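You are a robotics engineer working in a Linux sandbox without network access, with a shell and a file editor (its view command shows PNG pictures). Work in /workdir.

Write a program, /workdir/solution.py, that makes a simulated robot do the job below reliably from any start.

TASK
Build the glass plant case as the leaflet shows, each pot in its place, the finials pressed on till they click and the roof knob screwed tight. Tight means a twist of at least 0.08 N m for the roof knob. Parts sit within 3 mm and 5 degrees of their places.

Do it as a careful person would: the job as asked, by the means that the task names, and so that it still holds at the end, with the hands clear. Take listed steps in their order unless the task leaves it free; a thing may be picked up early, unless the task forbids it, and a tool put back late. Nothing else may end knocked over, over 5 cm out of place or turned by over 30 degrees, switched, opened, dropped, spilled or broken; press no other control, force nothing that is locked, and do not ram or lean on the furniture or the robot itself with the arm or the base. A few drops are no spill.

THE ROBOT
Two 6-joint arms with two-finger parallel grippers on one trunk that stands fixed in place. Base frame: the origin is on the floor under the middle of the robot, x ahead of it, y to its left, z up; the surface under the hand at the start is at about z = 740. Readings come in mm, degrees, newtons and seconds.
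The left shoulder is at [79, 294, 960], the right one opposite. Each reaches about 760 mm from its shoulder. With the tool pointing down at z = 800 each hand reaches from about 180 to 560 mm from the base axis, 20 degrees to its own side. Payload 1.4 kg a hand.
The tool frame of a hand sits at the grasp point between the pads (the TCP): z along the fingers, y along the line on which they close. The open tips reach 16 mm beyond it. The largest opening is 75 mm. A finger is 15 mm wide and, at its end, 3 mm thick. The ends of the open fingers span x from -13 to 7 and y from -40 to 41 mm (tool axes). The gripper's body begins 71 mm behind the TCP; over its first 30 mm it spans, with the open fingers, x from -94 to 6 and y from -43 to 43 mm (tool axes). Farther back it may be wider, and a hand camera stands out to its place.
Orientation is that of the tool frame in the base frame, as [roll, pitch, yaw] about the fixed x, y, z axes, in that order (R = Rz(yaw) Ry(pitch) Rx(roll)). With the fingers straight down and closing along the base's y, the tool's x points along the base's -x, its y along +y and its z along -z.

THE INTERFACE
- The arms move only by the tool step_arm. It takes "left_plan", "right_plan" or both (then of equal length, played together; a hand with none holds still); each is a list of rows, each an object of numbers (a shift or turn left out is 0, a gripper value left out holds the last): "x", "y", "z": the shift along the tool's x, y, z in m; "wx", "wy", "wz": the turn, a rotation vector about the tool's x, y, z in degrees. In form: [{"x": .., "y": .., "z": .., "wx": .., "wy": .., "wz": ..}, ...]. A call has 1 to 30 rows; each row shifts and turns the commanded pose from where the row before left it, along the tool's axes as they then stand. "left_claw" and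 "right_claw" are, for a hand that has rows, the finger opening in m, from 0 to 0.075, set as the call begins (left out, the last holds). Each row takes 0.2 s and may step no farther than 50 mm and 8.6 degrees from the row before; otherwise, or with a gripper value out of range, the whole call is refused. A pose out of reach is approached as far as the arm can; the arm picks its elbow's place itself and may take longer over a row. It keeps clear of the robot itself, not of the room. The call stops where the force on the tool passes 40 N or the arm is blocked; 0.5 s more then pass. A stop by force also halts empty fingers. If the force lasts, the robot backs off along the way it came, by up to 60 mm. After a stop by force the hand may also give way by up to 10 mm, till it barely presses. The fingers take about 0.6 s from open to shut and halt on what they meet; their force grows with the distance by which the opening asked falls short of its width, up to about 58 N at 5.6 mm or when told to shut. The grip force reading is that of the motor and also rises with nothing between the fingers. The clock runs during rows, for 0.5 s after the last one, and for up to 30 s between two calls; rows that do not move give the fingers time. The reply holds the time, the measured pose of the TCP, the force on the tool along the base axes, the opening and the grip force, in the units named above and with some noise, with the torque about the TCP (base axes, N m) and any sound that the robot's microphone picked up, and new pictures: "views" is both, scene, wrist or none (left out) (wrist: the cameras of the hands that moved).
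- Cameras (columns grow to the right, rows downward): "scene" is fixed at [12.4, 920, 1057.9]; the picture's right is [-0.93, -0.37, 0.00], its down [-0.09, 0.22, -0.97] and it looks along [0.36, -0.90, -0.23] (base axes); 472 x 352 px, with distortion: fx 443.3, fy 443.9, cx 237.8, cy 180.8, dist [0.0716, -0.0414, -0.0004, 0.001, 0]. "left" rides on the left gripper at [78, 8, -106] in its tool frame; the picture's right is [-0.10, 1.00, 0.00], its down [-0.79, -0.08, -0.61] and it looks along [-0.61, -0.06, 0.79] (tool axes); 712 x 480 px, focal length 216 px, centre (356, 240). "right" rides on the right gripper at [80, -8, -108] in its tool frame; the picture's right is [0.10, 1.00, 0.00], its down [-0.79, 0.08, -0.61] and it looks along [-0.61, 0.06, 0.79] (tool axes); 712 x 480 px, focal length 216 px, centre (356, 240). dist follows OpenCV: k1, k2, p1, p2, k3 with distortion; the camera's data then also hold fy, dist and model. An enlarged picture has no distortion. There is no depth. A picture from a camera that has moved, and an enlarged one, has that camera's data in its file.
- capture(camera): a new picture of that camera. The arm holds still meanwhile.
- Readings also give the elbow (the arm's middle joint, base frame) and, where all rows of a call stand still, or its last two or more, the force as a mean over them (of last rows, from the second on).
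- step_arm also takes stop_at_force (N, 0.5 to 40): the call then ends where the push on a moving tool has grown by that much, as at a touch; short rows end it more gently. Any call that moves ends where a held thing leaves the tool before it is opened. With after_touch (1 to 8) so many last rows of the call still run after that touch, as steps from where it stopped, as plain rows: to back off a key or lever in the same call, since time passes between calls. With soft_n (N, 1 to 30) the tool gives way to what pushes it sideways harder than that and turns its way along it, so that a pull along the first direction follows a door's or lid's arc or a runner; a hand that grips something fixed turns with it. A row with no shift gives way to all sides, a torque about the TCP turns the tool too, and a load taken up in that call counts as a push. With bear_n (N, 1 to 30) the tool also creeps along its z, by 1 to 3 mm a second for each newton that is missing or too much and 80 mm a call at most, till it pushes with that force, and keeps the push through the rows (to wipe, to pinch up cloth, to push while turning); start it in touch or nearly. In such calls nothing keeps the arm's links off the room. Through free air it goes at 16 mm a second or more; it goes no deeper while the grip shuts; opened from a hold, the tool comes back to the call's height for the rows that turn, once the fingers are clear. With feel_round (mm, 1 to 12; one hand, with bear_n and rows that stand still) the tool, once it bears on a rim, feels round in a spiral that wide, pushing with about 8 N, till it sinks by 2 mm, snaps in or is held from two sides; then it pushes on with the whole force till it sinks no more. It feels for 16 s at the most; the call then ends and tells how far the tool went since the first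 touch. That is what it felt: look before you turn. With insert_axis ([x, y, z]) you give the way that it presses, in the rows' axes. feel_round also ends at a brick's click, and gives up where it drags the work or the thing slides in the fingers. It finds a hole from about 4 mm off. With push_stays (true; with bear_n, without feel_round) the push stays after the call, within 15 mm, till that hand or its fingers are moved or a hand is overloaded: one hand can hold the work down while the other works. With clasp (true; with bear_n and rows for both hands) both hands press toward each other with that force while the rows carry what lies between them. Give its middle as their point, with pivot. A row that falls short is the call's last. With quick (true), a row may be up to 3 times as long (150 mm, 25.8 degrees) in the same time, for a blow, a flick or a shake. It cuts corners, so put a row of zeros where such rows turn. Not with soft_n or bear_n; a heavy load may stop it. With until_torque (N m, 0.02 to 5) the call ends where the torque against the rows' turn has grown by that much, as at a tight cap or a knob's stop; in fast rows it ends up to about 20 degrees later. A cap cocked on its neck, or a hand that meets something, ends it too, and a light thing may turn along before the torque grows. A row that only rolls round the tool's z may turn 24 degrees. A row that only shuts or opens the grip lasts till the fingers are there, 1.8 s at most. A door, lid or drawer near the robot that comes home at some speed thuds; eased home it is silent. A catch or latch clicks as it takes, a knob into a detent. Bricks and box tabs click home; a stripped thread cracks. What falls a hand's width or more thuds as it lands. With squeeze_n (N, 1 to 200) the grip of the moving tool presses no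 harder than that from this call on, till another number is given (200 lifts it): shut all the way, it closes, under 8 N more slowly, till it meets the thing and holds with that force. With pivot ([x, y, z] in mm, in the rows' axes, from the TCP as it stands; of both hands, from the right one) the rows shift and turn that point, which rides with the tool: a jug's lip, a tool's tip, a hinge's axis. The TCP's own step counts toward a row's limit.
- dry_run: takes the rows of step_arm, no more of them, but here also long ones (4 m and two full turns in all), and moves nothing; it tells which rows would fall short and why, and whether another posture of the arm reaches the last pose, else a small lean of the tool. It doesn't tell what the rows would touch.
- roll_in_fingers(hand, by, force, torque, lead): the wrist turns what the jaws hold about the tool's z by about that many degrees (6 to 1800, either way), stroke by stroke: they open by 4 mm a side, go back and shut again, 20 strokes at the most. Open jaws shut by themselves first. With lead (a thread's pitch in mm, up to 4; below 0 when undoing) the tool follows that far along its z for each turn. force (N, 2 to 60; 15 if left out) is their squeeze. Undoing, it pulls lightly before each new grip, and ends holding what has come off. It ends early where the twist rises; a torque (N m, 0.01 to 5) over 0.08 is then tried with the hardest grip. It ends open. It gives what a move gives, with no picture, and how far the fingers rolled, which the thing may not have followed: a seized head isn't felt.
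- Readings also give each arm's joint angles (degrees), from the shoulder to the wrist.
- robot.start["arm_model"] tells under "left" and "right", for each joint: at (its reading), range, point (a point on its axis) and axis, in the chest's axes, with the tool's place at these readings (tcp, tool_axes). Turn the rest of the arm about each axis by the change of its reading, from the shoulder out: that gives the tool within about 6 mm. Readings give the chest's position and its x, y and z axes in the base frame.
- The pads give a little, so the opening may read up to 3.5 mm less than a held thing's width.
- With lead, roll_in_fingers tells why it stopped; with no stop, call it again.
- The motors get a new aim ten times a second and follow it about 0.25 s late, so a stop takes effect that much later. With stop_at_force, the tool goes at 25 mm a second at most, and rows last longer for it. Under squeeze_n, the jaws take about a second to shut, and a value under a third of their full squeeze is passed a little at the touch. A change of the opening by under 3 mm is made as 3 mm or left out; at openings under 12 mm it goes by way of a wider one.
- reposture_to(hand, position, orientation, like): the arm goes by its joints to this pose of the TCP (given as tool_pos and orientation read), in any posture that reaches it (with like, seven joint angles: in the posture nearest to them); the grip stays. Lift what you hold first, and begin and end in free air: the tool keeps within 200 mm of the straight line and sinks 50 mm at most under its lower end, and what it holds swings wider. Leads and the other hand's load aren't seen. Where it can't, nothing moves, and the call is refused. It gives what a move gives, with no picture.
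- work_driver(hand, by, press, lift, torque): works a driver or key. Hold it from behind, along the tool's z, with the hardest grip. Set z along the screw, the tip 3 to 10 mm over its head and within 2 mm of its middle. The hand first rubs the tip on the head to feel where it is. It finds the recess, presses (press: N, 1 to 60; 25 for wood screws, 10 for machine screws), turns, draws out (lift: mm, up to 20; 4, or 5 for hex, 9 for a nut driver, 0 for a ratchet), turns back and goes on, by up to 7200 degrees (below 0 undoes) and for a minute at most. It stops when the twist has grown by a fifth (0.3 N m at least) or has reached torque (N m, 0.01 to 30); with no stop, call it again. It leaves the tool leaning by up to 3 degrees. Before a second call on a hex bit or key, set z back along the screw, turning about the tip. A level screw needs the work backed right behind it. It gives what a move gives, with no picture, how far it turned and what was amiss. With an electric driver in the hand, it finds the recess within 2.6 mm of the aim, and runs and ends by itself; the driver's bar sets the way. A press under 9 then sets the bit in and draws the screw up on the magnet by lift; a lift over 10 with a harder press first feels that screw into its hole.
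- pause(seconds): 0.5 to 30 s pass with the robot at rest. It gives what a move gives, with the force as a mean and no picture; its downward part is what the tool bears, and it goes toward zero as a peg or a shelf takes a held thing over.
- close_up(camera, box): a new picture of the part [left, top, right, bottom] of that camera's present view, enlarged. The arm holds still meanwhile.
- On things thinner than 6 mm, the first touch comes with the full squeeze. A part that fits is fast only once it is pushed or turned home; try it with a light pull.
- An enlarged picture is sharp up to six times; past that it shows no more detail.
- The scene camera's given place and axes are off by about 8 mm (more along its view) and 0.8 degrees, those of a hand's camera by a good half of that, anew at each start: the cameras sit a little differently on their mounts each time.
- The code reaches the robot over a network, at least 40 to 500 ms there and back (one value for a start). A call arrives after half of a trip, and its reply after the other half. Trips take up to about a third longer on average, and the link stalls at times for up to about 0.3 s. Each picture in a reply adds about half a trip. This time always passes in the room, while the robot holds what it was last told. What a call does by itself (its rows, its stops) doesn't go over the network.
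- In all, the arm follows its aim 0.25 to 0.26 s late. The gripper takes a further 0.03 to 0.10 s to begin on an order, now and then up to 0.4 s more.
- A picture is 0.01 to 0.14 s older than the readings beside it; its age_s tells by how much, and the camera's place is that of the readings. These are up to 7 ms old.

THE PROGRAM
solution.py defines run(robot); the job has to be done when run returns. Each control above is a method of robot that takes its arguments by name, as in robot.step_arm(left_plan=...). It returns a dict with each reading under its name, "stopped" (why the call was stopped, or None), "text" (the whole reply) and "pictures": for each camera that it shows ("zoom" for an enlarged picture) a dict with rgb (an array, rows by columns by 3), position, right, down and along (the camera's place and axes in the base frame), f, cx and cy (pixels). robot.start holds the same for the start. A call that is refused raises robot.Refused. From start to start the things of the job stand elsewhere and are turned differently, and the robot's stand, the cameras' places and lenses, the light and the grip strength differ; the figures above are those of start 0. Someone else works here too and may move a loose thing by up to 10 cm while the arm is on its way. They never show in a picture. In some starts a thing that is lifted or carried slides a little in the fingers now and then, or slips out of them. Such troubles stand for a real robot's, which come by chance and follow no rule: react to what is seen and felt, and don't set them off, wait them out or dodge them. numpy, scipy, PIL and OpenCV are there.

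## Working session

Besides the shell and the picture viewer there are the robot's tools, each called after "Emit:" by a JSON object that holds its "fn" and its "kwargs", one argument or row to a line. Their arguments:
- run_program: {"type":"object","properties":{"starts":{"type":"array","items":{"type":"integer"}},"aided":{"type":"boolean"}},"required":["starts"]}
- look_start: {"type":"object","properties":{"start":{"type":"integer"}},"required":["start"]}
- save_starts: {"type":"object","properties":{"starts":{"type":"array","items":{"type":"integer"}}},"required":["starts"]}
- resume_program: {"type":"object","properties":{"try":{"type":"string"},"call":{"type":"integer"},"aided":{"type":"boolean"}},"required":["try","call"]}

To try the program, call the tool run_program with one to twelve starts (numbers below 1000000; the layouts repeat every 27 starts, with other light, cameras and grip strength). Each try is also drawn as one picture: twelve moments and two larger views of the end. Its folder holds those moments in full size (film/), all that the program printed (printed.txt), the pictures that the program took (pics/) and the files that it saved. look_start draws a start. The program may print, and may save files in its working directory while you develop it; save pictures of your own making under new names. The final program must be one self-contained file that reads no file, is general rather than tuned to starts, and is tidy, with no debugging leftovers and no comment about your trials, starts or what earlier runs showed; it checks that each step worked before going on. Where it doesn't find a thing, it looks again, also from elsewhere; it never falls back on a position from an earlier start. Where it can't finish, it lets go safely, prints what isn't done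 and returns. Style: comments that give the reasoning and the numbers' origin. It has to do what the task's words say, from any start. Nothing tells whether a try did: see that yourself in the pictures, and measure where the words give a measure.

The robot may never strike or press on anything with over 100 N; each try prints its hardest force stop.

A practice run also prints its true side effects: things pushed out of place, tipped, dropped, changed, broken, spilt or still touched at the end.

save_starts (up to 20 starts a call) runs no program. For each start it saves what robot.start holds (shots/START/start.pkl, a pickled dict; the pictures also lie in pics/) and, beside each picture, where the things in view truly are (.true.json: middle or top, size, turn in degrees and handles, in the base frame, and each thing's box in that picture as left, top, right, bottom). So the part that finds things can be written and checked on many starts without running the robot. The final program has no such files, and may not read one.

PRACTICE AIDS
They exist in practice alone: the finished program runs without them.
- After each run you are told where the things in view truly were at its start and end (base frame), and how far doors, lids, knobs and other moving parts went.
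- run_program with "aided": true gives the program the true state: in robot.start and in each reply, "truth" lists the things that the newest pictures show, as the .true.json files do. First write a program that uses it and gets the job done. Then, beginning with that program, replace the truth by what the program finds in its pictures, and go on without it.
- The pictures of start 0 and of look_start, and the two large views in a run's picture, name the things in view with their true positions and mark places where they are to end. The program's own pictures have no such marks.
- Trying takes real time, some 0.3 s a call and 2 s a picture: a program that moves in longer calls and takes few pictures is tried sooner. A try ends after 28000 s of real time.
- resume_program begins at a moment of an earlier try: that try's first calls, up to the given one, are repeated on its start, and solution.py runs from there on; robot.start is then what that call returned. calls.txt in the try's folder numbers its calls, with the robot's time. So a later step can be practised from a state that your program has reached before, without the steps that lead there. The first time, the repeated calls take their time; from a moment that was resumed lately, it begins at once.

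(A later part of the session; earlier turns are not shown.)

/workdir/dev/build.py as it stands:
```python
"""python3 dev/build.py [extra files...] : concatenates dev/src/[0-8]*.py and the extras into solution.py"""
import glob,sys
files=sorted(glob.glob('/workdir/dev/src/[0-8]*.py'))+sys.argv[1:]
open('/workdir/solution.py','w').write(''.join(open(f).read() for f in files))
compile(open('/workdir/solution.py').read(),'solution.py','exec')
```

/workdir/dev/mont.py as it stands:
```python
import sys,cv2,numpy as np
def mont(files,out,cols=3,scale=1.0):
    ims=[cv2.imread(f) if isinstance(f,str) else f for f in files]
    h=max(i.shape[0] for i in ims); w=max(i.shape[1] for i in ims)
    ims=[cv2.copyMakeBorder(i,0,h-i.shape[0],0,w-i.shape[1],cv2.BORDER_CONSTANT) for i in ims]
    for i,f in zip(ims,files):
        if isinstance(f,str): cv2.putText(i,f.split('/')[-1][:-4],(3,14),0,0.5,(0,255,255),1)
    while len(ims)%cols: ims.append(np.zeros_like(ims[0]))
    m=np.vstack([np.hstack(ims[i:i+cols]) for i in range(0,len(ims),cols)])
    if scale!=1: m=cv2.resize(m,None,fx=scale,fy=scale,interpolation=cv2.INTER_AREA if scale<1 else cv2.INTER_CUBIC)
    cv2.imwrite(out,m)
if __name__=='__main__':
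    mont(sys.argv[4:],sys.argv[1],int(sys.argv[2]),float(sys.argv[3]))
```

```bash
cd /workdir && cat dev/src/75_hands.py
```

```text
# ---------------------------------------------------------------------------------------------
# Taking and setting down. The last millimetres always go by what the hand's own camera sees of
# the part and of its seat, so that the arm's remaining errors cancel.
# ---------------------------------------------------------------------------------------------

IN_HAND = (1.2, 0.4, 1.2, 0.6, 1.5, 0.6)  # how a part may be off in the tool frame; the pads fix y
TIGHT = 0.2  # N m: well over the 0.08 that count as tight, so as to stand clear of the reading's noise


class Hands(Planner):
    def see(self, things, views, doubt, pose=None):
        """Fits things that are fixed to one another; unless that is clear, also with more doubt."""
        shape, blockers = as_one(things), self.blockers(things)
        views = [view.behind(blockers) for view in views]
        best, to_beat = None, 0.42 if things[0] is self.roof else 0.5  # its white ribs fade against the case
        for factor in (1, 3, 7):
            fit = fit_pose(shape, things[0].pose if pose is None else pose, factor * doubt, views)
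            if fit.good(to_beat):
                best, to_beat = fit.pose, fit.share + 0.06
                if fit.share > (0.65 if fit.surprise < 1.8 else 0.84):
                    break
        if best is None:
            raise Trouble("the %s is not where it was expected" % things[0].name)
        return best

    def can_show(self, view, thing):
        return len(visible_edges(thing.shape, thing.pose, view.behind(self.blockers([thing])))) > 45

    def look_again(self, thing, arm=None, like=None):
        """Looks from well above at a thing on the table. Says whether it had moved."""
        before = thing.pose
        view = self.look_at(thing.middle, thing.shape.radius + 55, self.family(thing), arm and [arm], like)
        merit, seen, _ = self.judge(thing, before, [view], 4)
        thing.put(NOWHERE)
        if merit < 0.75:  # a holder that is off by one hole would still fit quite well
            search = Search([view.behind(self.blockers())], 4, before[:2, 3], [thing.shape.radius + 110] * 2)
            rival = self.guesses(thing, search, thing.kind.stances, 4)[0]
            if rival[0] > merit + 0.08:
                merit, seen, _ = rival
        if merit > 0.45:
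            thing.lay(seen)
        elif not self.look_for([thing], before[:3, 3]):
            if not len(thing.kind.grips) or thing is self.plinth:
                thing.put(before)  # what it holds is still to be kept clear of
            raise Trouble("the %s was not found" % thing.name)
        self.bar_sides()
        # Of the poses that look alike, the one nearest to the old one is the true one.
        if lean_of(thing.pose) < 45:
            thing.put(min(thing.pose @ thing.kind.spins, key=lambda pose: gap(pose, before)[1]))
        return norm(place_of(before, thing.shape.middle) - thing.middle) > 8 or gap(before, thing.pose)[1] > 8

    def locate(self, thing, seats=()):
        """Finds a part that is not where it should be: in a hole near by, or on the table."""
        near = self.plinth.middle if thing.lost else thing.middle
        thing.put(NOWHERE)
        seats = [seat for seat in (*seats, *self.holes.get(thing.kind, ()))
                 if seat.base and self.is_free(seat) and norm(seat.pose[:2, 3] - near[:2]) < 150]
        pane = thing.kind in self.grooves  # lying flat it is too wide for the fingers
        self.eyes = []
        for seat in sorted(seats, key=lambda seat: norm(seat.pose[:2, 3] - near[:2])) * (3 if pane else 1):
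            view = self.look_at(place_of(seat.pose, thing.shape.middle), thing.shape.radius + 30)
            merit, seen, _ = self.judge(thing, seat.pose, [view], 2)
            if merit > 0.6 and gap(seen, seat.pose)[0] < (15 if pane else 8):  # a pane leans in its slot
                self.eyes = []
                return thing.put(seat.pose, seat.base)
            self.eyes.append(view.eye)
        if pane or not self.look_for([thing], near):
            raise Trouble("the %s was not found" % thing.name)
        self.bar_sides()

    def withdraw(self, arm, distance, opening, wait=3):
        """Opens the fingers and draws them back along themselves, as far as the arm can."""
        arm.held_width = 0.0
        tools = arm.pose @ shift(z=-np.linspace(0, distance, 8))
        reached = np.logical_and.accumulate(arm.kin.slack(arm.joints_for(tools)) > -8)
        arm.slide(tools[max(reached.sum() - 1, 0)], stride=20, wait=wait, opening=max(opening, 13))

    def grasp(self, thing, leg):
        """Closes the fingers on a thing. Gives its pose in the tool frame."""
        arm, kind = leg.arm, thing.kind
        self.travel(arm, thing.pose @ leg.grip @ shift(z=-kind.back), opening=leg.opening)
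        view = arm.view(thing.middle, thing.shape.radius + 25)
        doubt = table_doubt(thing.pose, view, 1.5)
        if thing.base:  # it may lean in its hole, a pane in its slot by 4 degrees
            doubt = np.hstack([doubt, np.diag([0, 0, 0, 2.5 if thing.base is self.rack else 0.6, 0.6, 0])])
        # Where little of it can show from here, the look from above has to do.
        tool = (self.see([thing], [view], doubt) if self.can_show(view, thing) else thing.pose) @ leg.grip
        if gap(tool, thing.pose @ leg.grip)[0] > 12:
            raise Trouble("the %s has moved" % thing.name)
        try:
            # The joints follow unevenly, so all but a slight correction is made on its own.
            clear = tool @ shift(z=-kind.back)
            off, turned = gap(clear, arm.pose)
            if off + 2 * turned > 5:
                arm.slide(clear)
                arm.settle(clear, within=2)
            free = arm.force
            if (arm.slide(clear @ shift(z=8), tool, stride=20) or gap(tool, arm.pose)[0] > 9
                    or norm(arm.force - free) > 18):
                raise Trouble("the fingers could not get round the %s" % thing.name)
            arm.settle(tool, within=1.2)
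            missed = to_vector(inverse(tool) @ arm.pose)
            arm.set_fingers(0)
            if not max(kind.width - 4.5, 1) < arm.width < leg.opening - 8 or norm(missed[:3]) > 4:
                raise Trouble("the fingers did not close well on the %s" % thing.name)
        except Trouble:
            self.withdraw(arm, kind.back, leg.opening)
            raise
        arm.held_width = arm.width
        # The pads centre it and square it up; along them it stays as it was.
        return inverse(leg.grip @ from_vector(missed * [1, 0, 1, 0, 1, 0]))

    def take(self, thing, leg):
        """Lifts a part. Fingers that come askew turn a slender one to lie along them, and it is left so."""
        arm, home = leg.arm, Seat(thing.local, thing.base)
        local = self.grasp(thing, leg)
        if thing.kind.askew[leg.choice[2]] and thing.kind in (FINIAL, POST):
            return self.let_go(arm, thing)
        within = [] if home.base else self.in_the_way(thing, thing.pose, 0)
        # The fingertips reach 33 mm down a post, so beyond that they would tell if it stayed behind.
        rise = max([34 if thing.kind is POST else LIFT] + [2 * (other.middle[2] - TABLE) + 5 for other in within])
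        thing.local, thing.base, gripped = local, arm, arm.aimed
        if home.base is self.rack:
            self.lean_inwards(arm, thing, home)
        arm.slide(raised(arm.aimed, rise + 3), stride=12)
        if home.base:
            self.lift_clear(arm, thing, home, gripped)

    @staticmethod
    def lean_inwards(arm, pane, slot):
        """A pane that leans away from the light rack's middle wedges ever more as the rack tips up
        with it. Leaning towards the middle, by half its play, it comes free by that."""
        hinge = slot.pose @ shift(z=10)
        wanted = 2 * np.sign(inverse(slot.local)[1, 3])
        lean = np.degrees(np.arcsin(hinge[:3, 1] @ pane.pose[:3, 2]))
        arm.slide(hinge @ turn(X_AXIS, lean - wanted) @ inverse(hinge) @ arm.aimed, stride=8)

    def came_along(self, holder, thing, home, view):
        """Whether the picture shows a holder rather hanging on the lifted part than where it stood."""
        view = view.behind(self.blockers([holder]))
        hanging = shift(*thing.pose[:3, 3] - home.pose[:3, 3]) @ holder.pose
        doubt = np.hstack([table_doubt(hanging, view, 1.0), doubt_about(hanging, thing.pose, [1.5, 1.5, 4, 3, 3, 0.5])])
        stayed = fit_pose(holder.shape, holder.pose, table_doubt(holder.pose, view, 1.0), [view])
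        fit = fit_pose(holder.shape, hanging, doubt, [view])
        return fit.good(max(stayed.share + 0.12, 0.55)) and fit.pose[2, 3] > TABLE + 7

    def lift_clear(self, arm, thing, home, gripped):
        """A part that sticks, or that has slid in the fingers, is still in its holder and would
        take that along. `gripped` is where the tool was before the lift."""
        top = thing.middle[2]
        for _ in range(3):
            view = arm.view(thing.middle, thing.shape.radius + 20)
            doubt = np.hstack([doubt_about(thing.pose, arm.pose, IN_HAND), np.diag([0, 0, 14, 0, 0, 0])])
            fit = fit_pose(thing.shape, thing.pose, doubt, [view.behind(self.blockers([thing]))])
            if self.came_along(home.base, thing, home, view):
                arm.slide(gripped, stride=8)
            elif fit.good() and abs(self.height(thing, fit.pose)) > 5:
                thing.put(fit.pose, arm)
            else:
                return
            if self.height(thing, home.pose) < 11:  # well inside, so it can be gripped anew
                thing.put(home.pose, home.base)
                self.let_go(arm, thing)
                raise Trouble("the %s did not come out of the %s" % (thing.name, home.base.name))
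            arm.slide(raised(arm.aimed, max(top - thing.middle[2], 0)), stride=12)

    @staticmethod
    def feet(thing):
        """The corners of a part's foot, in its own frame."""
        x, y, _ = thing.shape.filling.max(0)
        return np.array([(a * x, b * y, 0) for a, b in CORNERS])

    def see_both(self, arm, thing, seat):
        """Looks at the held part and its seat, whole and close up. Gives the seat's pose."""
        feet = self.feet(thing)
        views = [arm.view(thing.middle, max(thing.shape.radius + 20, 100 if seat.base else 0))]
        if seat.base:
            spots = apply(thing.pose, feet if thing.shape.radius > 76 else [(0, 0, 0)])
            spots = spots[::2] if feet[0, 1] < 5 else spots
            views += [arm.view(spot, 38) for spot in spots if len(spots) < 2 or views[0].shows(spot[None])]
        doubt = doubt_about(thing.pose, arm.pose, IN_HAND)
        try:
            thing.put(self.see([thing], views, doubt), arm)
        except Trouble:
            if seat.base:
                raise
        if not seat.base:
            return seat.pose  # on the table it is set down by touch
        guides = [other for other in self.family(seat.base) if other.kind in seat.guides] or [seat.base]
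        known = guides[0].pose
        off = self.see(guides, views, table_doubt(known, views[0], 1.0)) @ inverse(known)
        if seat is self.seats[KNOB]:  # the roof has a little play on the frame
            views = [view.behind(self.blockers([self.roof])) for view in views]
            play = np.diag([1.2, 1.2, 0.3, 0.1, 0.1, 0.5])
            off = fit_pose(ROOF.shape, off @ self.roof.pose, play, views).pose @ inverse(self.roof.pose)
        return off @ seat.pose

    def hover(self, thing, leg):
        """Brings the part over its seat. Gives the pose at which it will be home, as seen from there."""
        arm, seat = leg.arm, leg.seat
        self.travel(arm, raised(seat.pose @ leg.spin, seat.entry + 12) @ inverse(thing.local))
        for _ in range(3):
            goal = self.see_both(arm, thing, seat) @ leg.spin
            above = raised(goal, seat.entry + 12)
            if norm(apply(above, self.feet(thing)) - apply(thing.pose, self.feet(thing)), axis=1).max() < 9:
                break
            arm.slide(above @ inverse(thing.local))
        return goal

    @staticmethod
    def height(thing, goal):
        return thing.middle[2] - place_of(goal, thing.shape.middle)[2]

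    def lower(self, arm, thing, goal, seat):
        """Lowers the part till it rests on something, and gives its height there. The arm is a
        spring of 1 N per mm far out and 4 close to its base, so the way that it lags behind its
        command tells of a touch better than its force reading."""
        feet = apply(thing.local, self.feet(thing))
        tool = goal @ inverse(thing.local)
        arm.slide(raised(tool, seat.entry + 4))
        arm.settle(raised(tool, seat.entry + 4), feet, seat.aim)
        free, height, weight = min(arm.lag, 1), self.height(thing, goal), arm.force[2]
        softness = np.clip(norm(tool[:2, 3] - arm.kin.base) / 360, 0.6, 1)
        while height > -4:
            # Short steps, so that being caught costs no more than about 25 N.
            step = np.clip(height + 6 - (arm.lag - free), 4, softness * (9 if height > seat.entry - 32 else 13))
            stopped = arm.nudge(raised(tool, height), feet.mean(0), 0.4, step)
            before, height = height, self.height(thing, goal)
            slight = 2.5 if arm.force[2] - weight > 9 else 4.5 if before - height < 0.6 * step else 8
            if stopped or arm.lag - free > slight:
                break
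        return height

    def press_on(self, thing, leg):
        """Grips a part where it sits and pushes harder and harder, till the click or to about 30 N.
        The wrist gives way under the push, so the tool is steered back to its line at each step."""
        arm = leg.arm
        arm.clicked = False
        foot = self.grasp(thing, leg)[:3, 3]
        tool, free = arm.pose, min(arm.force[2], 3)
        arm.held_width = 0.0
        for _ in range(14):
            if (arm.clicked or arm.force[2] - free > 28
                    or arm.nudge(raised(tool, arm.pose[2, 3] - tool[2, 3]), foot, 0.7, 4)):
                break
        self.let_go(arm, thing)

    def level_frame(self, arm, pin):
        """A push on one corner of the frame can tip the rest of it up, where it may stay on a pin's
        point. While it is seen to lean, the shut fingers push on the middle of its highest bar,
        which rocks it till the pins find their holes."""
        frame = self.frame
        flat = frame.pose
        touching = raised(flat, 8.5)  # the grips for this pose end with the fingertips on its top
        tools = touching @ FRAME.spins[:, None] @ FRAME.grips
        for _ in range(5):
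            view = arm.view(frame.middle, frame.shape.radius + 25)
            doubt = np.hstack([table_doubt(flat, view, 1.0), doubt_about(flat, pin.pose, [0, 0, 0.5, 2.5, 2.5, 0])])
            seen = self.see([frame], [view], doubt)
            if lean_of(seen) < 3:  # on a pin's point it leans by 6 degrees or more
                return
            rises = (seen @ inverse(flat) @ tools - tools)[..., 2, 3]
            costs = self.ease(FRAME, touching, 40, self.solids([frame]))[0] - rises / 5
            index, spin, grip = np.unravel_index(costs.argmin(), costs.shape)
            arm, tool = self.arms[index], tools[spin, grip]
            try:
                frame.put(seen, self.plinth)
                self.travel(arm, raised(tool, 40), opening=0)
            finally:
                frame.put(flat, self.plinth)
            arm.slide(raised(tool, -2), stop_at_force=20)
            arm.slide(raised(tool, 40))

    def start_thread(self, arm, knob):
        """The knob sits on just the tip of its stud, and would fall at a touch, till it is turned."""
        axis = shift(*knob.pose[:3, 3])
        tools = axis @ turn(Z_AXIS, -np.arange(0, 200, 6)) @ inverse(axis) @ shift(*arm.sag) @ arm.aimed
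        fine = np.logical_and.accumulate(self.turnable(arm, tools, knob))
        arm.follow(arm.joints_for(shift(*-arm.sag) @ tools[:max(fine.sum(), 1)]), 30, until_torque=0.3)

    def screw_on(self, knob):
        """Turns the knob stroke by stroke till it binds. Squeezing with 35 N, the pads slip on it at
        about 0.5 N m, which spares the thread."""
        arm, tools = self.stroke(knob)
        local = self.grasp(knob, Leg(arm, inverse(knob.pose) @ tools[0], KNOB.openings[0], None))
        axis = shift(*place_of(arm.pose @ local, (0, 0, 18)))
        tools = axis @ turn(Z_AXIS, -6 * np.arange(len(tools))) @ inverse(axis) @ arm.aimed
        # The command lies a little off the plan, and a stroke that met a joint's limit would end there.
        room = arm.kin.slack(arm.joints_for(np.array([tools, raised(tools, -2.5)]))).min(0)
        tools = tools[longest_run(room > min(1.5, np.median(room) - 0.1))]

        def reached():
            return gap(tools, arm.pose)[1].argmin()

        arm.held_width, friction, twist = 0.0, None, 0.0
        for _ in range(600 // len(tools)):  # ten turns
            arm.set_fingers(0, squeeze_n=35)
            if arm.width < KNOB.width - 6:
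                break
            if arm.follow(arm.joints_for(raised(tools[reached():], -2.5)), 45, until_torque=0.25):
                # A stop takes the strain off, so the twist is put on once more to be read at rest.
                arm.slide(axis @ turn(Z_AXIS, -9) @ inverse(axis) @ arm.pose, stride=12)
            friction = np.clip(arm.twist, 0, 0.15) if friction is None else friction
            twist = arm.twist - friction
            if twist > TIGHT:
                break
            arm.follow(arm.joints_for(tools[reached()::-1]), 45, 3, opening=35)
        self.let_go(arm, knob)
        if twist <= TIGHT:
            raise Trouble("the knob did not get tight")
        print("The knob holds a twist of %.2f N m." % twist)
        knob.put(raised(self.seats[KNOB].pose, -THREAD), self.plinth)

    def let_go(self, arm, thing):
        """Takes the strain off the arm first, or it would spring against the part. On the table,
        the fingertips must not be left bearing on it."""
        arm.slide(raised(shift(*-0.7 * arm.sag) @ arm.pose, -1 if thing.base else 1))
        self.withdraw(arm, thing.kind.back, max(arm.width, thing.kind.width) + (20 if thing.kind is KNOB else 9))

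    def check_seated(self, arm, thing, goal):
        """Looks whether the part has stayed where it was let go."""
        view = arm.view(thing.middle, thing.shape.radius + 25)
        if not self.can_show(view, thing):
            return  # a pane may be hidden by a post; it was felt to be home
        doubt = np.hstack([table_doubt(goal, view, 1.0, 0.5), np.diag([0, 0, 0, 0.6, 0.6, 0])])
        # Since it was felt to be home, a fair fit there counts for more than a better one elsewhere.
        fit = fit_pose(thing.shape, goal, doubt, [view.behind(self.blockers([thing]))])
        seen = fit.pose if fit.good(0.58) else self.see([thing], [view], doubt, goal)
        off = place_of(seen, thing.shape.middle) - place_of(goal, thing.shape.middle)
        ray = unit(thing.middle - view.eye)
        off -= 0.6 * (off @ ray) * ray  # one picture tells the distance least well
        if norm(off[:2]) > 2.8 or abs(off[2]) > 4 or lean_of(inverse(goal) @ seen) > 4:
            thing.put(seen, thing.base)
            raise Trouble("the %s does not sit in its place" % thing.name)

    def set_down(self, thing, leg):
        arm, seat = leg.arm, leg.seat
        # If the seen place does not take it, places round that are tried.
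        for x, y in ((0, 0), (0, 0), (1.2, 0), (-1.2, 0), (0, 1.2), (0, -1.2)):
            goal = shift(x, y) @ self.hover(thing, leg)
            arm.clicked = False
            height = self.lower(arm, thing, goal, seat)
            if seat is self.seats[KNOB]:  # it drops so little that only a picture can tell
                height = self.height(thing, self.see_both(arm, thing, seat))
            if height < seat.home:
                break
            arm.slide(raised(goal, seat.entry + 12) @ inverse(thing.local), stride=15)
        else:
            raise Trouble("the %s does not go in" % thing.name)
        if seat is self.seats[KNOB]:
            self.start_thread(arm, thing)
        thing.put(seat.pose @ leg.spin, seat.base)
        self.let_go(arm, thing)
        if seat.base and seat not in (*self.pins, self.seats[KNOB]):  # those are yet to be made fast
            self.check_seated(arm, thing, goal)
```

```bash
cd /workdir && cat dev/src/65_survey.py dev/src/35_kinds.py
```

```text
# ---------------------------------------------------------------------------------------------
# Finding the things
# ---------------------------------------------------------------------------------------------

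def table_doubt(T, view, slid, unsure=1.3, spun=None):
    """How a thing may be off: slid over the table by so many mm and spun by so many degrees, and
    seen from a camera whose pose is good to about `unsure` mm and 0.3 times as many degrees."""
    spun = 0.7 * slid if spun is None else spun
    return np.hstack([doubt_about(T, shift(*T[:3, 3]), [slid, slid, 0.7, 0, 0, spun]),
                      doubt_about(T, view.pose, unsure * np.array([1, 1, 1, 0.3, 0.3, 0.3]))])


def as_one(things):
    return Group([(thing.shape, inverse(things[0].pose) @ thing.pose) for thing in things])


class Survey(Bench):
    # Tool places (x, y, heading, tilt) from which the left hand sees its half of the table.
    SWEEP = ((300, 95, -25, 0), (370, 100, -20, 30), (300, 330, 0, 0), (400, 310, 0, 30),
             (290, 480, 15, 10), (380, 470, 0, 30))

    def __init__(self, robot):
        super().__init__(robot)
        self.calibration = Calibration({arm.hand: arm.model for arm in self.arms})
        self.eyes = []  # from where it has looked in vain

    def sight_fingers(self, arm):
        """The fingers are a known shape at a known place in the tool frame: they tell how the
        camera truly sits."""
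        for opening in (25, 75):
            arm.set_fingers(opening)
            view = View(arm.picture((236, 160, 476, 322)), arm.model.mount())
            doubt = doubt_about(np.eye(4), view.pose, ArmModel.SPREAD[ArmModel.MOUNT])
            fit = fit_pose(finger_shape(arm.width), np.eye(4), doubt, [view])
            if fit.good():
                self.calibration.add_fingers(arm.hand, view, fit)
        self.calibration.solve()

    def first_sight(self, arm):
        """Finds the plinth while the arm's readings may still be 6 degrees off."""
        shape = PLINTH.shape
        for y, tilt in ((40, 12), (130, 25), (-60, 12), (220, 15), (-30, 30)):
            self.travel(arm, pointing((310, y + 30 * arm.side, 990), -25 * arm.side, tilt))
            view = arm.view()
            search = Search([view], 9, (450, 50), (330, 420))
            guesses = search.places(plan_edges(shape, np.eye(4)), range(0, 180, 5), 12)
            fits = [fit_pose(shape, T, table_doubt(T, view, 4, 8), [view]) for T in guesses]
            for fit in sorted(fits, key=lambda fit: -fit.share):
                if not fit.good(0.6, 200):
                    continue
                # The top frame has nearly the same outline, only lower.
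                T = raised(fit.pose, 7)
                if fit.share > fit_pose(FRAME.shape, T, table_doubt(T, view, 8, 8), [view]).share:
                    return view, fit
        raise Trouble("the plinth was not found")

    def calibrate(self, arm):
        """Looks at the plinth from postures as unlike as may be, and fits the arm's errors, till
        the pictures come out as foreseen."""
        plinth = self.plinth
        self.sight_fingers(arm)
        view, fit = self.first_sight(arm)
        if not plinth.lost and abs(wrapped(yaw_of(fit.pose) - yaw_of(plinth.pose))) > 90:
            T = fit.pose @ turn(Z_AXIS, 180)
            fit = fit_pose(plinth.shape, T, table_doubt(T, view, 4, 8), [view], rough=False)
        used, foreseen = [], 0
        while len(used) < 12:
            if fit.good(0.55, 100):
                foreseen = foreseen + 1 if gap(fit.pose, plinth.pose)[0] < 4 else 0
                self.calibration.add_sighting(arm.hand, arm.q, view, fit)
                self.calibration.solve()
                plinth.put(self.calibration.plinth)
            used.append(arm.q)
            if len(used) >= 6 and foreseen >= 2:
                return
            tools, _, cost = self.viewpoints(arm, plinth.middle, 290, [plinth])
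            unlike = norm((arm.joints_for(tools)[:, None] - used) * [1, 1, 1, 1, 1.5, 0.6], axis=2).min(1)
            self.travel(arm, *tools[np.argsort(cost - unlike / 40)])
            view = arm.view(plinth.middle, 135)
            for unsure in (3, 7, 14):
                fit = fit_pose(plinth.shape, plinth.pose, table_doubt(plinth.pose, view, 1, unsure), [view])
                if fit.good(0.55, 100):
                    break
        raise Trouble("the %s arm's pictures do not agree with its readings" % arm.hand)

    def sweep(self, arm):
        arm.set_fingers(0)
        views = []
        for x, y, heading, tilt in self.SWEEP:
            self.travel(arm, pointing((x, y * arm.side, 1005), heading * arm.side, tilt))
            views.append(arm.view(box=(166, 4, 546, 260)))  # the part above the fingers
        return views

    def look_at(self, point, radius, without=(), arms=None, like=None):
        """A picture of a point from a good place, not far from the posture `like` if one is given,
        and not from where it has looked in vain."""
        options = []
        for arm in arms or self.arms:
            tools, eyes, cost = self.viewpoints(arm, point, max(240, 150 + radius), without)
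            way = norm((arm.joints_for(tools) - (arm.q if like is None else like)) * self.PACE, axis=1)
            cost += way / 700 + 0.2 * arm.parked + sum(np.exp(-norm(eyes - eye, axis=1) / 90) for eye in self.eyes)
            if len(cost):
                options.append((cost.min(), arm.side, arm, tools[np.argsort(cost)]))
        if not options:
            raise Trouble("there is no place to look from")
        _, _, arm, tools = min(options)
        self.travel(arm, *tools)
        return arm.view(point, radius)

    def judge(self, thing, guess, views, spun):
        """Fits a thing in the two views that should show most of it. Gives a merit (true ones
        reach 0.6 to 0.95), the pose and the colour within its outline."""
        family = self.family(thing) if thing is self.stand else [thing]  # the stand is dark, its posts white
        shape, blockers = as_one(family), self.blockers(family)
        views = [view.behind(blockers) for view in views if view.shows(apply(guess, thing.shape.hull)).any()]
        views.sort(key=lambda view: -len(visible_edges(thing.shape, guess, view))
                   * (view.f / norm(view.eye - guess[:3, 3])) ** 1.5)
        unsure = 3 if thing.kind.brass else 1.3  # its dark rim can make brass look smaller, so farther
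        fits = [fit_pose(shape, guess, table_doubt(guess, view, 4, unsure, spun), [view]) for view in views[:2]]
        if not fits:
            return 0.0, guess, None
        merit = np.mean([max(fit.share * min(fit.count / 20, 1) - 0.008 * fit.surprise ** 2, 0) for fit in fits])
        if thing.kind.brass:
            merit *= np.mean([brassiness(thing.shape, fit.pose, view) for fit, view in zip(fits, views)])
        colours = outline_colours(thing.shape, fits[0].pose, views[0], 2) if thing.kind is POT else np.ones((1, 3))
        return merit, fits[0].pose, np.median(shares(colours), 0)

    def guesses(self, thing, search, stances, count):
        """Where the search's views may show such a thing, best first."""
        kind, guesses = thing.kind, [(0.0, NOWHERE, None)]
        others = self.solids()[len(self.FIXED + self.barred):]
        x, y = search.cells[..., 0], search.cells[..., 1]
        # Beyond the table's front rim is the floor; to the sides, a part may have been moved by 100 mm.
        liking = (x > self.mat[:, 0].min() - 25) & (y > self.span[0] - 50) & (y < self.span[1] + 50)
        liking &= depth_outside(others, search.cells + (0, 0, 12)) > 5
        if kind is POST:  # the pale rim round the mat looks like one
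            liking &= self.on_mat(search.cells) > 5
        if kind.brass:
            liking = liking * (np.clip(search.brass(9), 0, 0.15) + 0.02)
        step = int(np.clip(300 / thing.shape.radius, 2, 15))  # so that no edge is skipped by over 5 mm
        for stance in stances:
            lopsided = lean_of(stance) > 45 or self.family(thing)[1:]
            yaws = range(0, 360 if lopsided else 360 // kind.fold, step)
            if kind is EASEL:  # it faces the robot from behind the work
                liking &= (x > self.plinth.pose[0, 3] + 70) & (x < self.mat[:, 0].min() + 540)
                yaws = range(-30, 31, step)
            for T in search.places(plan_edges(as_one(self.family(thing)), stance), yaws, count, liking):
                guesses.append(self.judge(thing, T @ stance, search.views, step))
        # The yellow pot passes for brass, but two things can't share a place.
        guesses = [guess for guess in guesses
                   if kind is EASEL or depth_outside(others, apply(guess[1], thing.shape.hull)).min() > -5]
        return sorted(guesses, key=lambda guess: -guess[0])

    def find(self, things, search, stances):
        """Finds those of these alike things that are lost. A doubtful guess gets a close look."""
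        missing = [thing for thing in things if thing.lost]
        kind, vain = things[0].kind, []
        count = 5 + len(missing) * (8 if kind.brass else 3)
        for merit, pose, colour in self.guesses(missing[0], search, stances, count):
            middle = place_of(pose, kind.shape.middle)
            if not missing or merit < 0.3 or len(vain) > 3:
                break
            if any(norm(middle - other) < 14 for other in vain + [thing.middle for thing in self.things]):
                continue
            if merit < 0.7 and kind is not EASEL:
                view = self.look_at(middle, kind.shape.radius + 55).behind(self.blockers())
                closer = Search([view], 4, middle[:2], [kind.shape.radius + 30] * 2)
                merit, pose, colour = self.guesses(missing[0], closer, stances, 4)[0]
            if merit > 0.5:
                missing[0].colour = colour
                missing.pop(0).lay(pose)
            else:
                vain.append(middle)
        return not missing

    def look_for(self, things, near, stances=None, spots=99):
        """Looks where the things were, from two sides, and then all over the mat."""
        low, high = self.mat.min(0), self.mat.max(0)
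        grid = combinations(np.arange(low[0] + 70, 790, 170), np.linspace(low[1] + 70, high[1] - 70, 6)).T
        self.eyes = []
        for x, y in ([near[:2]] * 2 + sorted(grid, key=lambda spot: norm(spot - near[:2])))[:spots]:
            try:
                view = self.look_at(np.array([x, y, TABLE + 10]), 110 + things[0].shape.radius)
                search = Search([view.behind(self.blockers())], 5, (x, y), (260, 260))
                if self.find(things, search, stances or things[0].kind.stances):
                    self.eyes = []
                    return True
                self.eyes = [view.eye]
            except Trouble:
                continue
        return False

    def survey(self):
        # Nothing of the kit stands higher than the posts, except the leaflet at the back.
        self.barred = [box(0, 2000, -2000, 2000, 0, 900), box(600, 2000, -2000, 2000, 0, 1100)]
        for arm in self.arms:
            self.calibrate(arm)
        search = Search([view.behind(self.blockers()) for arm in self.arms[::-1] for view in self.sweep(arm)])
        self.mat = search.mat()
        self.span = self.mat[:, 1].min() - 25, self.mat[:, 1].max() + 25
        for things in ([self.rack], [self.stand], [self.easel], [self.frame], [self.roof], [self.grid],
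                       self.pots, [self.knob], self.finials):
            usual = things[0].kind.stances[:1]
            if not self.find(things, search, usual) and things[0] is not self.easel:
                known = [thing.middle for thing in things if not thing.lost] or [self.plinth.middle]
                # A finial or the knob may be hidden for now, and is looked for again in its turn.
                if not self.look_for(things, np.mean(known, 0), usual) and not things[0].kind.brass:
                    raise Trouble("a %s was not found" % things[0].name)
        self.name_pots()
        self.bar_sides()

    def bar_sides(self):
        """Other work lies beside the mat, none of it higher than a pot. The hands come down there
        only as far as it takes to get the fingers round the outermost part."""
        across = np.concatenate([apply(thing.pose, thing.shape.hull)[:, 1] for thing in self.things if not thing.lost])
        self.span = min(self.span[0], across.min() - 45), max(self.span[1], across.max() + 45)
        self.barred = [box(0, 2000, y, 2000 * side, 0, TABLE + 70) for y, side in zip(self.span, (-1, 1))]

    def name_pots(self):
        """Shares out the four colours so that they fit best, which a colour cast does not upset."""
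        names = min(itertools.permutations(POT_COLOURS), key=lambda names: sum(
            norm(pot.colour - POT_COLOURS[name]) ** 2 for pot, name in zip(self.pots, names)))
        for pot, name in zip(self.pots, names):
            pot.name = name + " pot"


def pinches(point, below, tilts, headings=(0,)):
    """Tool poses that pinch a point, with the lowest corner of the fingertips `below` mm under it."""
    heading, tilt = combinations(headings, tilts)
    t = np.radians(tilt)
    return pointing(point, heading, tilt, back=15.5 - (below - 6.2 * np.abs(np.sin(t))) / np.cos(t))


class Kind:
    """How things of one shape are found and held.

    fold:    how many times the shape repeats round its z
    width:   what is between the fingers
    back:    from how far off the fingers come, to start clear of it
    grips:   tool poses in its frame with which it can be set in its place
    rough:   further grips, only good for bringing it to a better spot or for turning it
    stances: how it may lie on the table, the usual way first
    """

    def __init__(self, shape, fold, width=0, back=0, grips=(), rough=(), stances=(np.eye(4),), brass=False):
        self.shape, self.fold, self.width, self.back = shape, fold, width, back
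        self.spins = turn(Z_AXIS, np.arange(fold) * 360 / fold)
        self.exact = sum(map(len, grips))
        self.grips = np.concatenate([np.zeros((0, 4, 4)), *grips, *rough])
        self.openings = max(width, 6) + np.where(np.arange(len(self.grips)) < self.exact, 14, 28)
        slant = np.abs(self.grips[:, 2, 1])  # of the line on which the fingers close, to its z
        self.level, self.askew = slant < 0.25, (slant >= 0.25) & (slant < 0.85)
        self.stances, self.brass = stances, brass

    @property
    def sparse(self):
        """The same with fewer ways to hold it, for quick estimates."""
        other = copy.copy(self)
        other.spins, other.grips = thinned(self.spins, 12), self.grips[:self.exact]
        other.level, other.askew = self.level[:self.exact], self.askew[:self.exact]
        return other


def lying(shape, height, lean=90):
    """The stance of a thing on its side, with its top towards +x and its origin at this height."""
    return shift(-shape.middle[2], 0, height) @ turn(Y_AXIS, lean)


def toppled_grips(stance, z, below, tilts=(-31, -15, 0, 20, 35, 46, 52), headings=(0, 180)):
    """Grips at a point of the axis of a thing that has fallen over. A hand that leans far towards
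    its foot can stand it up; the others can lay it down in a better direction for that."""
    return inverse(stance) @ pinches(place_of(stance, (0, 0, z)), below, tilts, headings)


ASKEW = np.add.outer((0, 180), (0, 25, -25, 50, -50)).ravel()  # headings along a lying thing and askew to it


def finial_kind():
    """A finial lies on its side and ends upright, so the hand's two tilts add up to a right angle.
    It is held as deep as the mat and the frame allow, or the least slide would lose it."""
    shape = turned_shape([(7.3, 0), (7.3, 12.9), (4.5, 16), (6.4, 20.1), (6.2, 21.7), (1, 29)])
    stance = lying(shape, 7.3)
    high, low, middle = apply(stance, [(0, 0, z) for z in (9.4, 8.6, 7)])  # on its collar
    grips = [pinches(high, 6.4, (-31,)), pinches(low, 6.4, (45, 50), (180,))]
    tilts = (-30, -15, 0, 20, 35, 46, 52)
    rough = [pinches(middle, 6.2, tilts, ASKEW)]
    # End on, the pads must cover its point with their lowest corner.
    rough += [turn(Z_AXIS, heading) @ shift(x=0.08 * np.array(tilts)) @ pinches((0, 0, 7.3), 6.2, tilts)
              for heading in (72, 90, 108, 252, 270, 288)]
    grips, rough = ([inverse(stance) @ grip for grip in some] for some in (grips, rough))
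    grips.append(pinches((0, 0, 10), 6.5, (-15, 0, 15, 30)))
    return Kind(shape, 24, 14.6, 30, grips, rough, (stance, np.eye(4)), brass=True)


def pot_kind():
    shape = pot_shape()
    fallen = lying(shape, 13.5, 79.6)  # on its foot's edge and its rim's
    rough = [pinches((0, 0, 33.5), 8, (40, 48, 54, 59)), toppled_grips(fallen, 31, 10, headings=ASKEW)]
    return Kind(shape, 24, 38, 52, [pinches((0, 0, 33.5), 7, (-15, 0, 15, 30))], rough, (np.eye(4), fallen))


def post_kind():
    """With its camera over a post the hand could not see the post's foot, so it leans little that
    way. One that has fallen is first stood up on the mat, where that needs no exact aim."""
    shape = post_shape()
    fallen = lying(shape, 8)
    rough = [toppled_grips(fallen, z, 5.5, (-31, -15, 0, 25, 46), ASKEW) for z in (35, 105)]
    return Kind(shape, 4, 16, 62, [pointing((0, 0, 112), 0, (-12, 0, 12, 24, 36, 46, 56))], rough, (np.eye(4), fallen))


def knob_kind():
    shape = turned_shape([(7, 0), (7, 9), (12.9, 13.3), (12.9, 22.4), (11.5, 24.5), (1, 29.3)])
    fallen = lying(shape, 12.9)
    rough = [pinches((0, 0, 18), 8, (0, 47, 52, 55)), toppled_grips(fallen, 17, 8, headings=range(0, 360, 15))]
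    return Kind(shape, 24, 26, 32, [pinches((0, 0, 18), 8, (15, 30, 40))], rough, (np.eye(4), fallen), brass=True)


TILTS = (-30, -15, 0, 15, 30, 44)  # beyond these, the camera or the wrist would touch the table
PLINTH = Kind(plinth_shape(), 2, 26.9, 24,
              [pinches((x, 59.5, 17), 7, TILTS[1:5], (0, 180)) for x in range(-56, 57, 14)]
              + [pinches((84.5, y, 17), 7, TILTS[1:5], (90, 270)) for y in range(-32, 33, 16)])
GRID = Kind(grid_shape(), 2, 5.6, 30, [pinches((0, y, 27), 10, np.arange(-30, 46, 7.5), (90,)) for y in (0, -6)])
# A pane is held deep, since the arm can't point down far out when it is high up. At other tilts
# than these, the fingers or the camera would meet a post.
LONG_PANE = Kind(pane_shape(75.5), 2, 3, 62, [pointing((-4, 0, 74), 0, (13, 19, 25, 30))])
SHORT_PANE = Kind(pane_shape(50.5), 2, 3, 62, [pointing((-4, 0, 74), 0, (23, 27))])
FRAME = Kind(frame_shape(), 2, 24.1, 22,
             [pinches((0, 55, 5), 3.5, TILTS, (0, 180)), pinches((80, 0, 5), 3.5, TILTS, (90, 270))])
ROOF = Kind(roof_shape(), 2, 20, 34, [pinches((0, 0, 56), 6, TILTS, (0, 90))],
            [pinches((0, 0, 56), 6, (52, 58, 63), (0, 45, 90, 135))])
FINIAL, KNOB, POT, POST = finial_kind(), knob_kind(), pot_kind(), post_kind()
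STAND, RACK = Kind(stand_shape(), 2), Kind(rack_shape(), 1)
EASEL = Kind(easel_shape(), 1)

# Shares of red, green and blue in the pictures.
BRASS = (0.51, 0.37, 0.12)
POT_COLOURS = {"orange": (0.58, 0.28, 0.14), "blue": (0.19, 0.32, 0.49),
               "yellow": (0.50, 0.39, 0.11), "white": (0.35, 0.34, 0.31)}
```

```bash
cd /workdir && cat dev/src/60_bench.py; cat dev/lastpics.sh; ls runs/073_start187 runs/073_start187/pics | tail -30
```

```text
# ---------------------------------------------------------------------------------------------
# What stands on the table, and how the arms get about without touching it
# ---------------------------------------------------------------------------------------------

NOWHERE = shift(z=-2000)  # where a thing is kept while its place is not known


def footprint(points):
    """The same points, brought down to just above the table."""
    return points * [1, 1, 0] + [0, 0, TABLE + 5]


class Thing:
    """A part or a holder. Its pose is kept relative to `base`: a holder, the plinth or an arm."""

    def __init__(self, name, kind, local=NOWHERE, base=None):
        self.name, self.kind, self.shape = name, kind, kind.shape
        self.local, self.base = local, base

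    @property
    def pose(self):
        return self.base.pose @ self.local if self.base else self.local

    @property
    def middle(self):
        return place_of(self.pose, self.shape.middle)

    @property
    def lost(self):
        return self.pose[2, 3] < 0

    def put(self, pose, base=None):
        self.base = base
        self.local = inverse(base.pose) @ pose if base else pose

    def stance(self, pose):
        return min(self.kind.stances, key=lambda stance: abs(lean_of(stance) - lean_of(pose)))

    def lay(self, seen):
        """Notes that it lies on the table, in the stance nearest to how it was seen."""
        stance = self.stance(seen)
        yaw = bearing(seen[:, 2]) if lean_of(stance) > 45 else yaw_of(seen)
        foot = place_of(seen, self.shape.middle) - place_of(turn(Z_AXIS, yaw) @ stance, self.shape.middle)
        self.put(flat_pose(foot[0], foot[1], TABLE, yaw) @ stance)


class Bench:
    # The table (set low, since fingertips must come close to it), the arms' platform with their
    # feet and its mast, and a ceiling below what the mast carries.
    FIXED = [box(0, 2000, -2000, 2000, 0, TABLE - 3), box(-300, 176, -420, 420, 780, 850),
             block(55, 55, 850, 1010, 68, 300), block(55, 55, 850, 1010, 68, -300),
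             block(50, 50, 850, 2000, -50), block(2000, 2000, 1400, 2000)]
    PACE = np.array([7, 7, 6, 4, 4, 2.5])  # about how many mm the hand moves per degree of a joint

    def __init__(self, robot):
        self.arms = [Arm(robot, "left"), Arm(robot, "right")]
        self.barred = []  # further room that is kept out of
        self.mat = None  # its corners
        self.span = None  # the least and the greatest y at which a hand may come down
        self.things = []
        self.plinth = self.add("plinth", PLINTH)
        self.rack, self.stand = self.add("pane rack", RACK), self.add("post stand", STAND)
        self.easel, self.frame = self.add("leaflet", EASEL), self.add("frame", FRAME)
        self.roof, self.grid = self.add("roof", ROOF), self.add("grid", GRID)
        self.knob = self.add("knob", KNOB)
        self.pots = [self.add("pot", POT) for _ in range(4)]
        self.finials = [self.add("finial", FINIAL) for _ in range(4)]
        self.posts = [self.add("post", POST, shift(x, 0, 5), self.stand) for x in (-69, -23, 23, 69)]
        self.panes = [self.add("pane", SHORT_PANE if y < 0 else LONG_PANE, shift(0, y, 5), self.rack)
                      for y in SLOTS]

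    def add(self, *details):
        self.things.append(Thing(*details))
        return self.things[-1]

    def carried(self, arm):
        return next((thing for thing in self.things if thing.base is arm), None)

    def load(self, arm):
        """Points in the tool frame that outline what the hand holds."""
        held = self.carried(arm)
        return apply(held.local, held.shape.hull) if held else None

    def family(self, thing):
        return [thing] + [other for other in self.things if other.base is thing]

    def solids(self, without=()):
        things = [thing for thing in self.things if thing not in without and not thing.lost]
        return np.concatenate([np.array(self.FIXED + self.barred)]
                              + [thing.shape.solids @ inverse(thing.pose) for thing in things])

    def blockers(self, without=()):
        """The solids that may hide one thing behind another."""
        things = [thing for thing in self.things if thing not in without and not thing.lost]
        return np.concatenate([self.FIXED[1:]] + [thing.shape.opaque @ inverse(thing.pose) for thing in things])

    def on_mat(self, points):
        """How far points lie inside the mat's outline."""
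        corners = self.mat
        inwards = unit((np.roll(corners, -1, 0) - corners) @ [[0, 1], [-1, 0]])
        return (points[..., :2] @ inwards.T - (corners * inwards).sum(1)).min(-1)

    def hazard(self, points):
        """How likely a small round part is to be lost for good if it falls from these points: into
        the case, or off the mat or out of reach, since it may bounce as far as it has fallen."""
        beside = depth_outside([PLINTH.shape.bounds @ inverse(self.plinth.pose)], footprint(points))
        inside = np.minimum(self.on_mat(points), 720 - points[..., 0])
        bounce = 10 + 0.6 * np.abs(points[..., 2] - TABLE)
        return np.exp(-np.maximum(beside, 0) / 20) + 0.6 * np.exp(-np.maximum(inside, 0) / bounce)

    def clearance(self, arm, q, width, solids, load=None):
        """For each posture, the least room between these solids and the hand, the forearm and a
        load (points in the tool frame), or between the hand and its own upper arm."""
        q = np.reshape(q, (-1, 6))
        if len(q) > 60:
            return np.concatenate([self.clearance(arm, some, width, solids, load)
                                   for some in np.array_split(q, 2)])
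        spheres = hand_spheres(round(width), tuple(arm.model.given_mount[:3, 3]))
        if load is not None:
            spheres = np.vstack([spheres, np.c_[load, np.zeros(len(load))]])
        centres = apply(arm.model.true_pose(q), spheres[:, :3])
        links, points = arm.kin.links(q + arm.model.joint_errors(q)), arm.kin.points
        shoulder, elbow, fourth = (place_of(links[j], points[j])[:, None] for j in (1, 2, 3))
        motor = place_of(links[3], points[4] - (46, 0, 0))[:, None]  # that of joint 5 stands out
        forearm = np.hstack([motor, fourth + np.linspace(0, 0.7, 4)[:, None] * (elbow - fourth)])
        along = np.clip(((centres - shoulder) * unit(elbow - shoulder)).sum(-1, keepdims=True), 0, 264)
        own = norm(centres - shoulder - along * unit(elbow - shoulder), axis=-1) - 36
        solids = np.concatenate([solids, [block(70, 70, 850, 1300, 75, -315 * arm.side)]])  # the parked arm
        room = np.minimum(depth_outside(solids, centres), own) - spheres[:, 3]
        return np.minimum(room.min(1), depth_outside(solids, forearm).min(1) - 44)

    @staticmethod
    def stopovers(arm, ends):
        """Postures that a way between two others is likely to need."""
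        back = np.array([0, -1, 0, 1, 0, 0])  # this raises the wrist at any reach and keeps its pitch
        sides = []
        for q in ends:
            tool = arm.model.true_pose(q)
            near = arm.joints_for(np.concatenate([raised(tool, [40, 90, 150]), tool @ shift(z=[-50, -100])]))
            sides.append(np.vstack([q + np.outer(range(4, 45, 5), back), near, near + 10 * back, near + 20 * back]))
        # Turning the hand while it is drawn in or stretched out gets it round things that it can't
        # pass over.
        rng = np.random.default_rng(0)
        first, last = (rng.choice(side, 130) for side in sides)
        middles = first + rng.uniform(0, 1, first.shape) * (last - first)
        middles += rng.uniform(-1, 1, first.shape) * [10, 8, 25, 25, 15, 15]
        return np.clip(np.vstack([*sides, middles]), *(arm.kin.limits + [3, -3]).T)

    @staticmethod
    def low_stopovers(arm, ends):
        """Postures for carrying a part low over the mat and for raising it only beside its goal."""
        rng = np.random.default_rng(0)
        part = np.clip(rng.uniform(-0.2, 1.5, (500, 1)), 0, 1)
        tools = arm.model.true_pose(ends[0] + part * (ends[1] - ends[0]))
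        tools[:, :2, 3] += rng.normal(0, 70, (500, 2))
        top = max(arm.model.true_pose(ends)[:, 2, 3].max(), TABLE + 80)
        tools[:, 2, 3] = np.clip(rng.uniform(TABLE + 20, top + 15, 500), TABLE + 45, top)
        q = arm.joints_for(tools)
        return q[arm.kin.slack(q) > 3]

    def route(self, arm, goal, width):
        """Postures that lead to the goal with room to spare, or None. It is the shortest way in a
        net of stopovers, whose links are only checked when they are about to be used. A small
        round part is carried where a fall would do least harm."""
        held = self.carried(arm)
        solids, load = self.solids([held]), self.load(arm)
        ends = np.array([arm.q, goal])
        room = self.clearance(arm, ends, width, solids, load)
        if room[1] < -2 or arm.kin.slack(goal) < -1:
            return None

        def apart(a, b):
            return norm((a[:, None] - b) * self.PACE, axis=-1)

        def spare(q, ample=14):
            # A moving arm cuts corners by a centimetre, so the room must grow away from the ends.
            wanted = np.minimum((room + 0.06 * apart(q, ends)).min(1), ample) - 1
            return self.clearance(arm, q, width, solids, load) - wanted

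        @functools.cache
        def tightest(a, b, ample):
            q = np.linspace(nodes[a], nodes[b], 3 + int(lengths[a, b] / 20))
            left = spare(q, ample)
            return left.min(), q[left.argmin()]

        rolls = held and held.kind.brass
        nodes = np.vstack([self.stopovers(arm, ends), self.low_stopovers(arm, ends) if rolls else ends[:0]])
        nodes = np.vstack([ends, nodes[(arm.kin.slack(nodes) > -5) & (spare(nodes) > -2)]])
        lengths = efforts = apart(nodes, nodes)
        if rolls:
            spots = arm.model.true_pose(nodes)[:, :3, 3]
            efforts = lengths * (1 + 2 * sum(self.hazard(spots + part * (spots[:, None] - spots))
                                             for part in np.linspace(0, 1, 6)))
        for ample, allowance in [(25, 0)] * bool(held) + [(14, 0), (14, 5)]:  # a load may slide down
            costs = efforts + 25
            for _ in range(400):
                before = dijkstra(costs, indices=1, return_predecessors=True)[1]
                way = [0]
                while way[-1] not in (1, -9999):
                    way.append(before[way[-1]])
                if way[-1] != 1:
                    break
                blocked = [link for link in zip(way, way[1:]) if tightest(*link, ample)[0] < -allowance]
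                if not blocked:
                    return nodes[way[1:]]
                for a, b in blocked:
                    costs[a, b] = costs[b, a] = np.inf
                    # Other links that pass near the same tight place are put off.
                    off = apart(nodes, tightest(a, b, ample)[1])
                    costs += 0.05 * efforts.mean() * np.exp((lengths - off - off.T) / 10)
        return None

    def go(self, arm, *choices, opening=None):
        for _ in range(3):  # a move that grazes a joint's limit ends there, and is taken up again
            if gap(arm.pose, arm.aimed)[0] > 6:
                arm.resync()
            ways = (self.route(arm, arm.joints_for(tool), opening or arm.width) for tool in choices[:6])
            way = next((way for way in ways if way is not None), None)
            if way is None:
                break
            arm.parked = False
            if arm.follow(way, 36 if self.carried(arm) else 46, opening=opening):
                raise Trouble("the %s arm was stopped: %s" % (arm.hand, arm.reply["stopped"]))
            if gap(arm.kin.forward(way[-1]), arm.aim)[0] < 15:
                return
        raise Trouble("no free way for the %s arm" % arm.hand)

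    def park(self, arm):
        """Out to its own side, where the other arm never comes."""
        if not arm.parked:
            self.go(arm, pointing((225, 510 * arm.side, 1010), 50 * arm.side))
            arm.parked = True

    def travel(self, arm, *choices, opening=None):
        """Goes to the first of these tool poses that there is a way to."""
        for other in self.arms:
            if other is not arm:
                self.park(other)
        self.go(arm, *choices, opening=opening)

    def viewpoints(self, arm, point, distance, without=()):
        """Tool poses that the arm can take with a point about this far off in the clear part of
        its camera's view, the camera's places, and a cost for each."""
        turned, tilt, side, back = combinations(range(-90, 91, 30), range(-15, 61, 15), (-25, 0, 25),
                                                np.array([1, 1.35, 1.8, 2.4]) * (distance - 120))
        # The point is put 20 degrees off the fingers' line, where they hide least.
        tools = (pointing(point, bearing(point[:2] - arm.kin.base), tilt, side) @ turn(Z_AXIS, -turned)
                 @ shift(0.36 * (back + 108) - 80, 0, -back))
        q = arm.joints_for(tools)
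        keep = np.flatnonzero(arm.kin.slack(q) > 4)
        keep = keep[self.clearance(arm, q[keep], arm.width, self.solids([self.carried(arm)]), self.load(arm)) > 16]
        eyes = place_of(tools[keep], arm.model.given_mount[:3, 3])
        slant = np.degrees(np.arccos(unit(eyes - point)[:, 2]))
        blockers = self.blockers([*without, self.carried(arm)])
        blocked = sum(hidden(blockers, point + (9 * a, 9 * b, 0), eyes, 2) for a, b in CORNERS)
        return tools[keep], eyes, norm(eyes - point, axis=1) / distance + (slant / 60) ** 2 + 0.5 * blocked
#!/bin/bash
# lastpics.sh RUN : each try's last close-up
cd /workdir/dev; python3 mont.py /tmp/m.png ${2:-4} ${3:-0.55} $(for d in ../runs/$1_*; do ls $d/pics/*.png | sort -V | tail -1; done)
553_zoom.json
553_zoom.png
562_zoom.json
562_zoom.png
571_zoom.json
571_zoom.png
574_zoom.json
574_zoom.png
576_zoom.json
576_zoom.png
585_zoom.json
585_zoom.png
592_zoom.json
592_zoom.png
594_zoom.json
594_zoom.png
602_zoom.json
602_zoom.png
603_zoom.json
603_zoom.png
614_zoom.json
614_zoom.png
622_zoom.json
622_zoom.png
625_zoom.json
625_zoom.png
627_zoom.json
627_zoom.png
629_zoom.json
629_zoom.png
```

```bash
cd /workdir/dev && python3 mont.py /tmp/m.png 4 0.55 $(ls ../runs/073_start187/pics/*.png | sort -V | tail -12) && python3 mont.py /tmp/m2.png 4 0.55 $(ls ../runs/073_start180/pics/*.png | sort -V | tail -16) && ls ../runs/073_start180/pics/*.png | sort -V | tail -16 | xargs -n1 basename | tr '\n' ' '; cat cfg.py; tail -30 ../runs/073_start187/calls.txt | cut -c1-160
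```

```text
712_zoom.png 714_zoom.png 716_zoom.png 718_zoom.png 721_zoom.png 725_zoom.png 728_zoom.png 730_zoom.png 732_zoom.png 735_zoom.png 737_zoom.png 739_zoom.png 741_zoom.png 743_zoom.png 747_zoom.png 750_zoom.png """python3 dev/cfg.py key=value ... : writes cfg.json and builds the dev program. ck=RUN:STEP resumes"""
import sys,json,subprocess,pickle,glob
c={}
for a in sys.argv[1:]:
    k,v=a.split('=')
    if k=='ck':
        r,s=v.split(':'); d=glob.glob(f'/workdir/runs/{r}*')[0]; v=f'{d}/ck{int(s):02d}.pkl'; print('try',d.split('/')[-1],'call',pickle.load(open(v,'rb'))['calls'])
    c[k]=int(v) if v.isdigit() else v
json.dump(c,open('/workdir/dev/cfg.json','w')); subprocess.run(['python3','/workdir/dev/build.py','/workdir/dev/xdev.py'],check=True)
550 877.7 s step_arm
551 881.4 s step_arm
552 881.5 s close_up
553 881.8 s close_up
554 883.2 s step_arm
555 884.2 s step_arm
556 885.4 s step_arm
557 886.6 s step_arm
558 887.9 s step_arm
559 889.2 s step_arm
560 890.5 s step_arm
561 892.8 s step_arm
562 897.7 s step_arm
563 897.8 s close_up
564 899.5 s step_arm
565 900.6 s step_arm
566 901.6 s step_arm
567 902.9 s step_arm
568 904.2 s step_arm
569 905.3 s step_arm
570 907.8 s step_arm
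571 908.0 s close_up
572 912.5 s step_arm
573 917.5 s step_arm
574 917.7 s close_up
575 920.8 s step_arm
576 921.0 s close_up
577 926.7 s step_arm
578 926.9 s close_up
579 933.1 s step_arm
```

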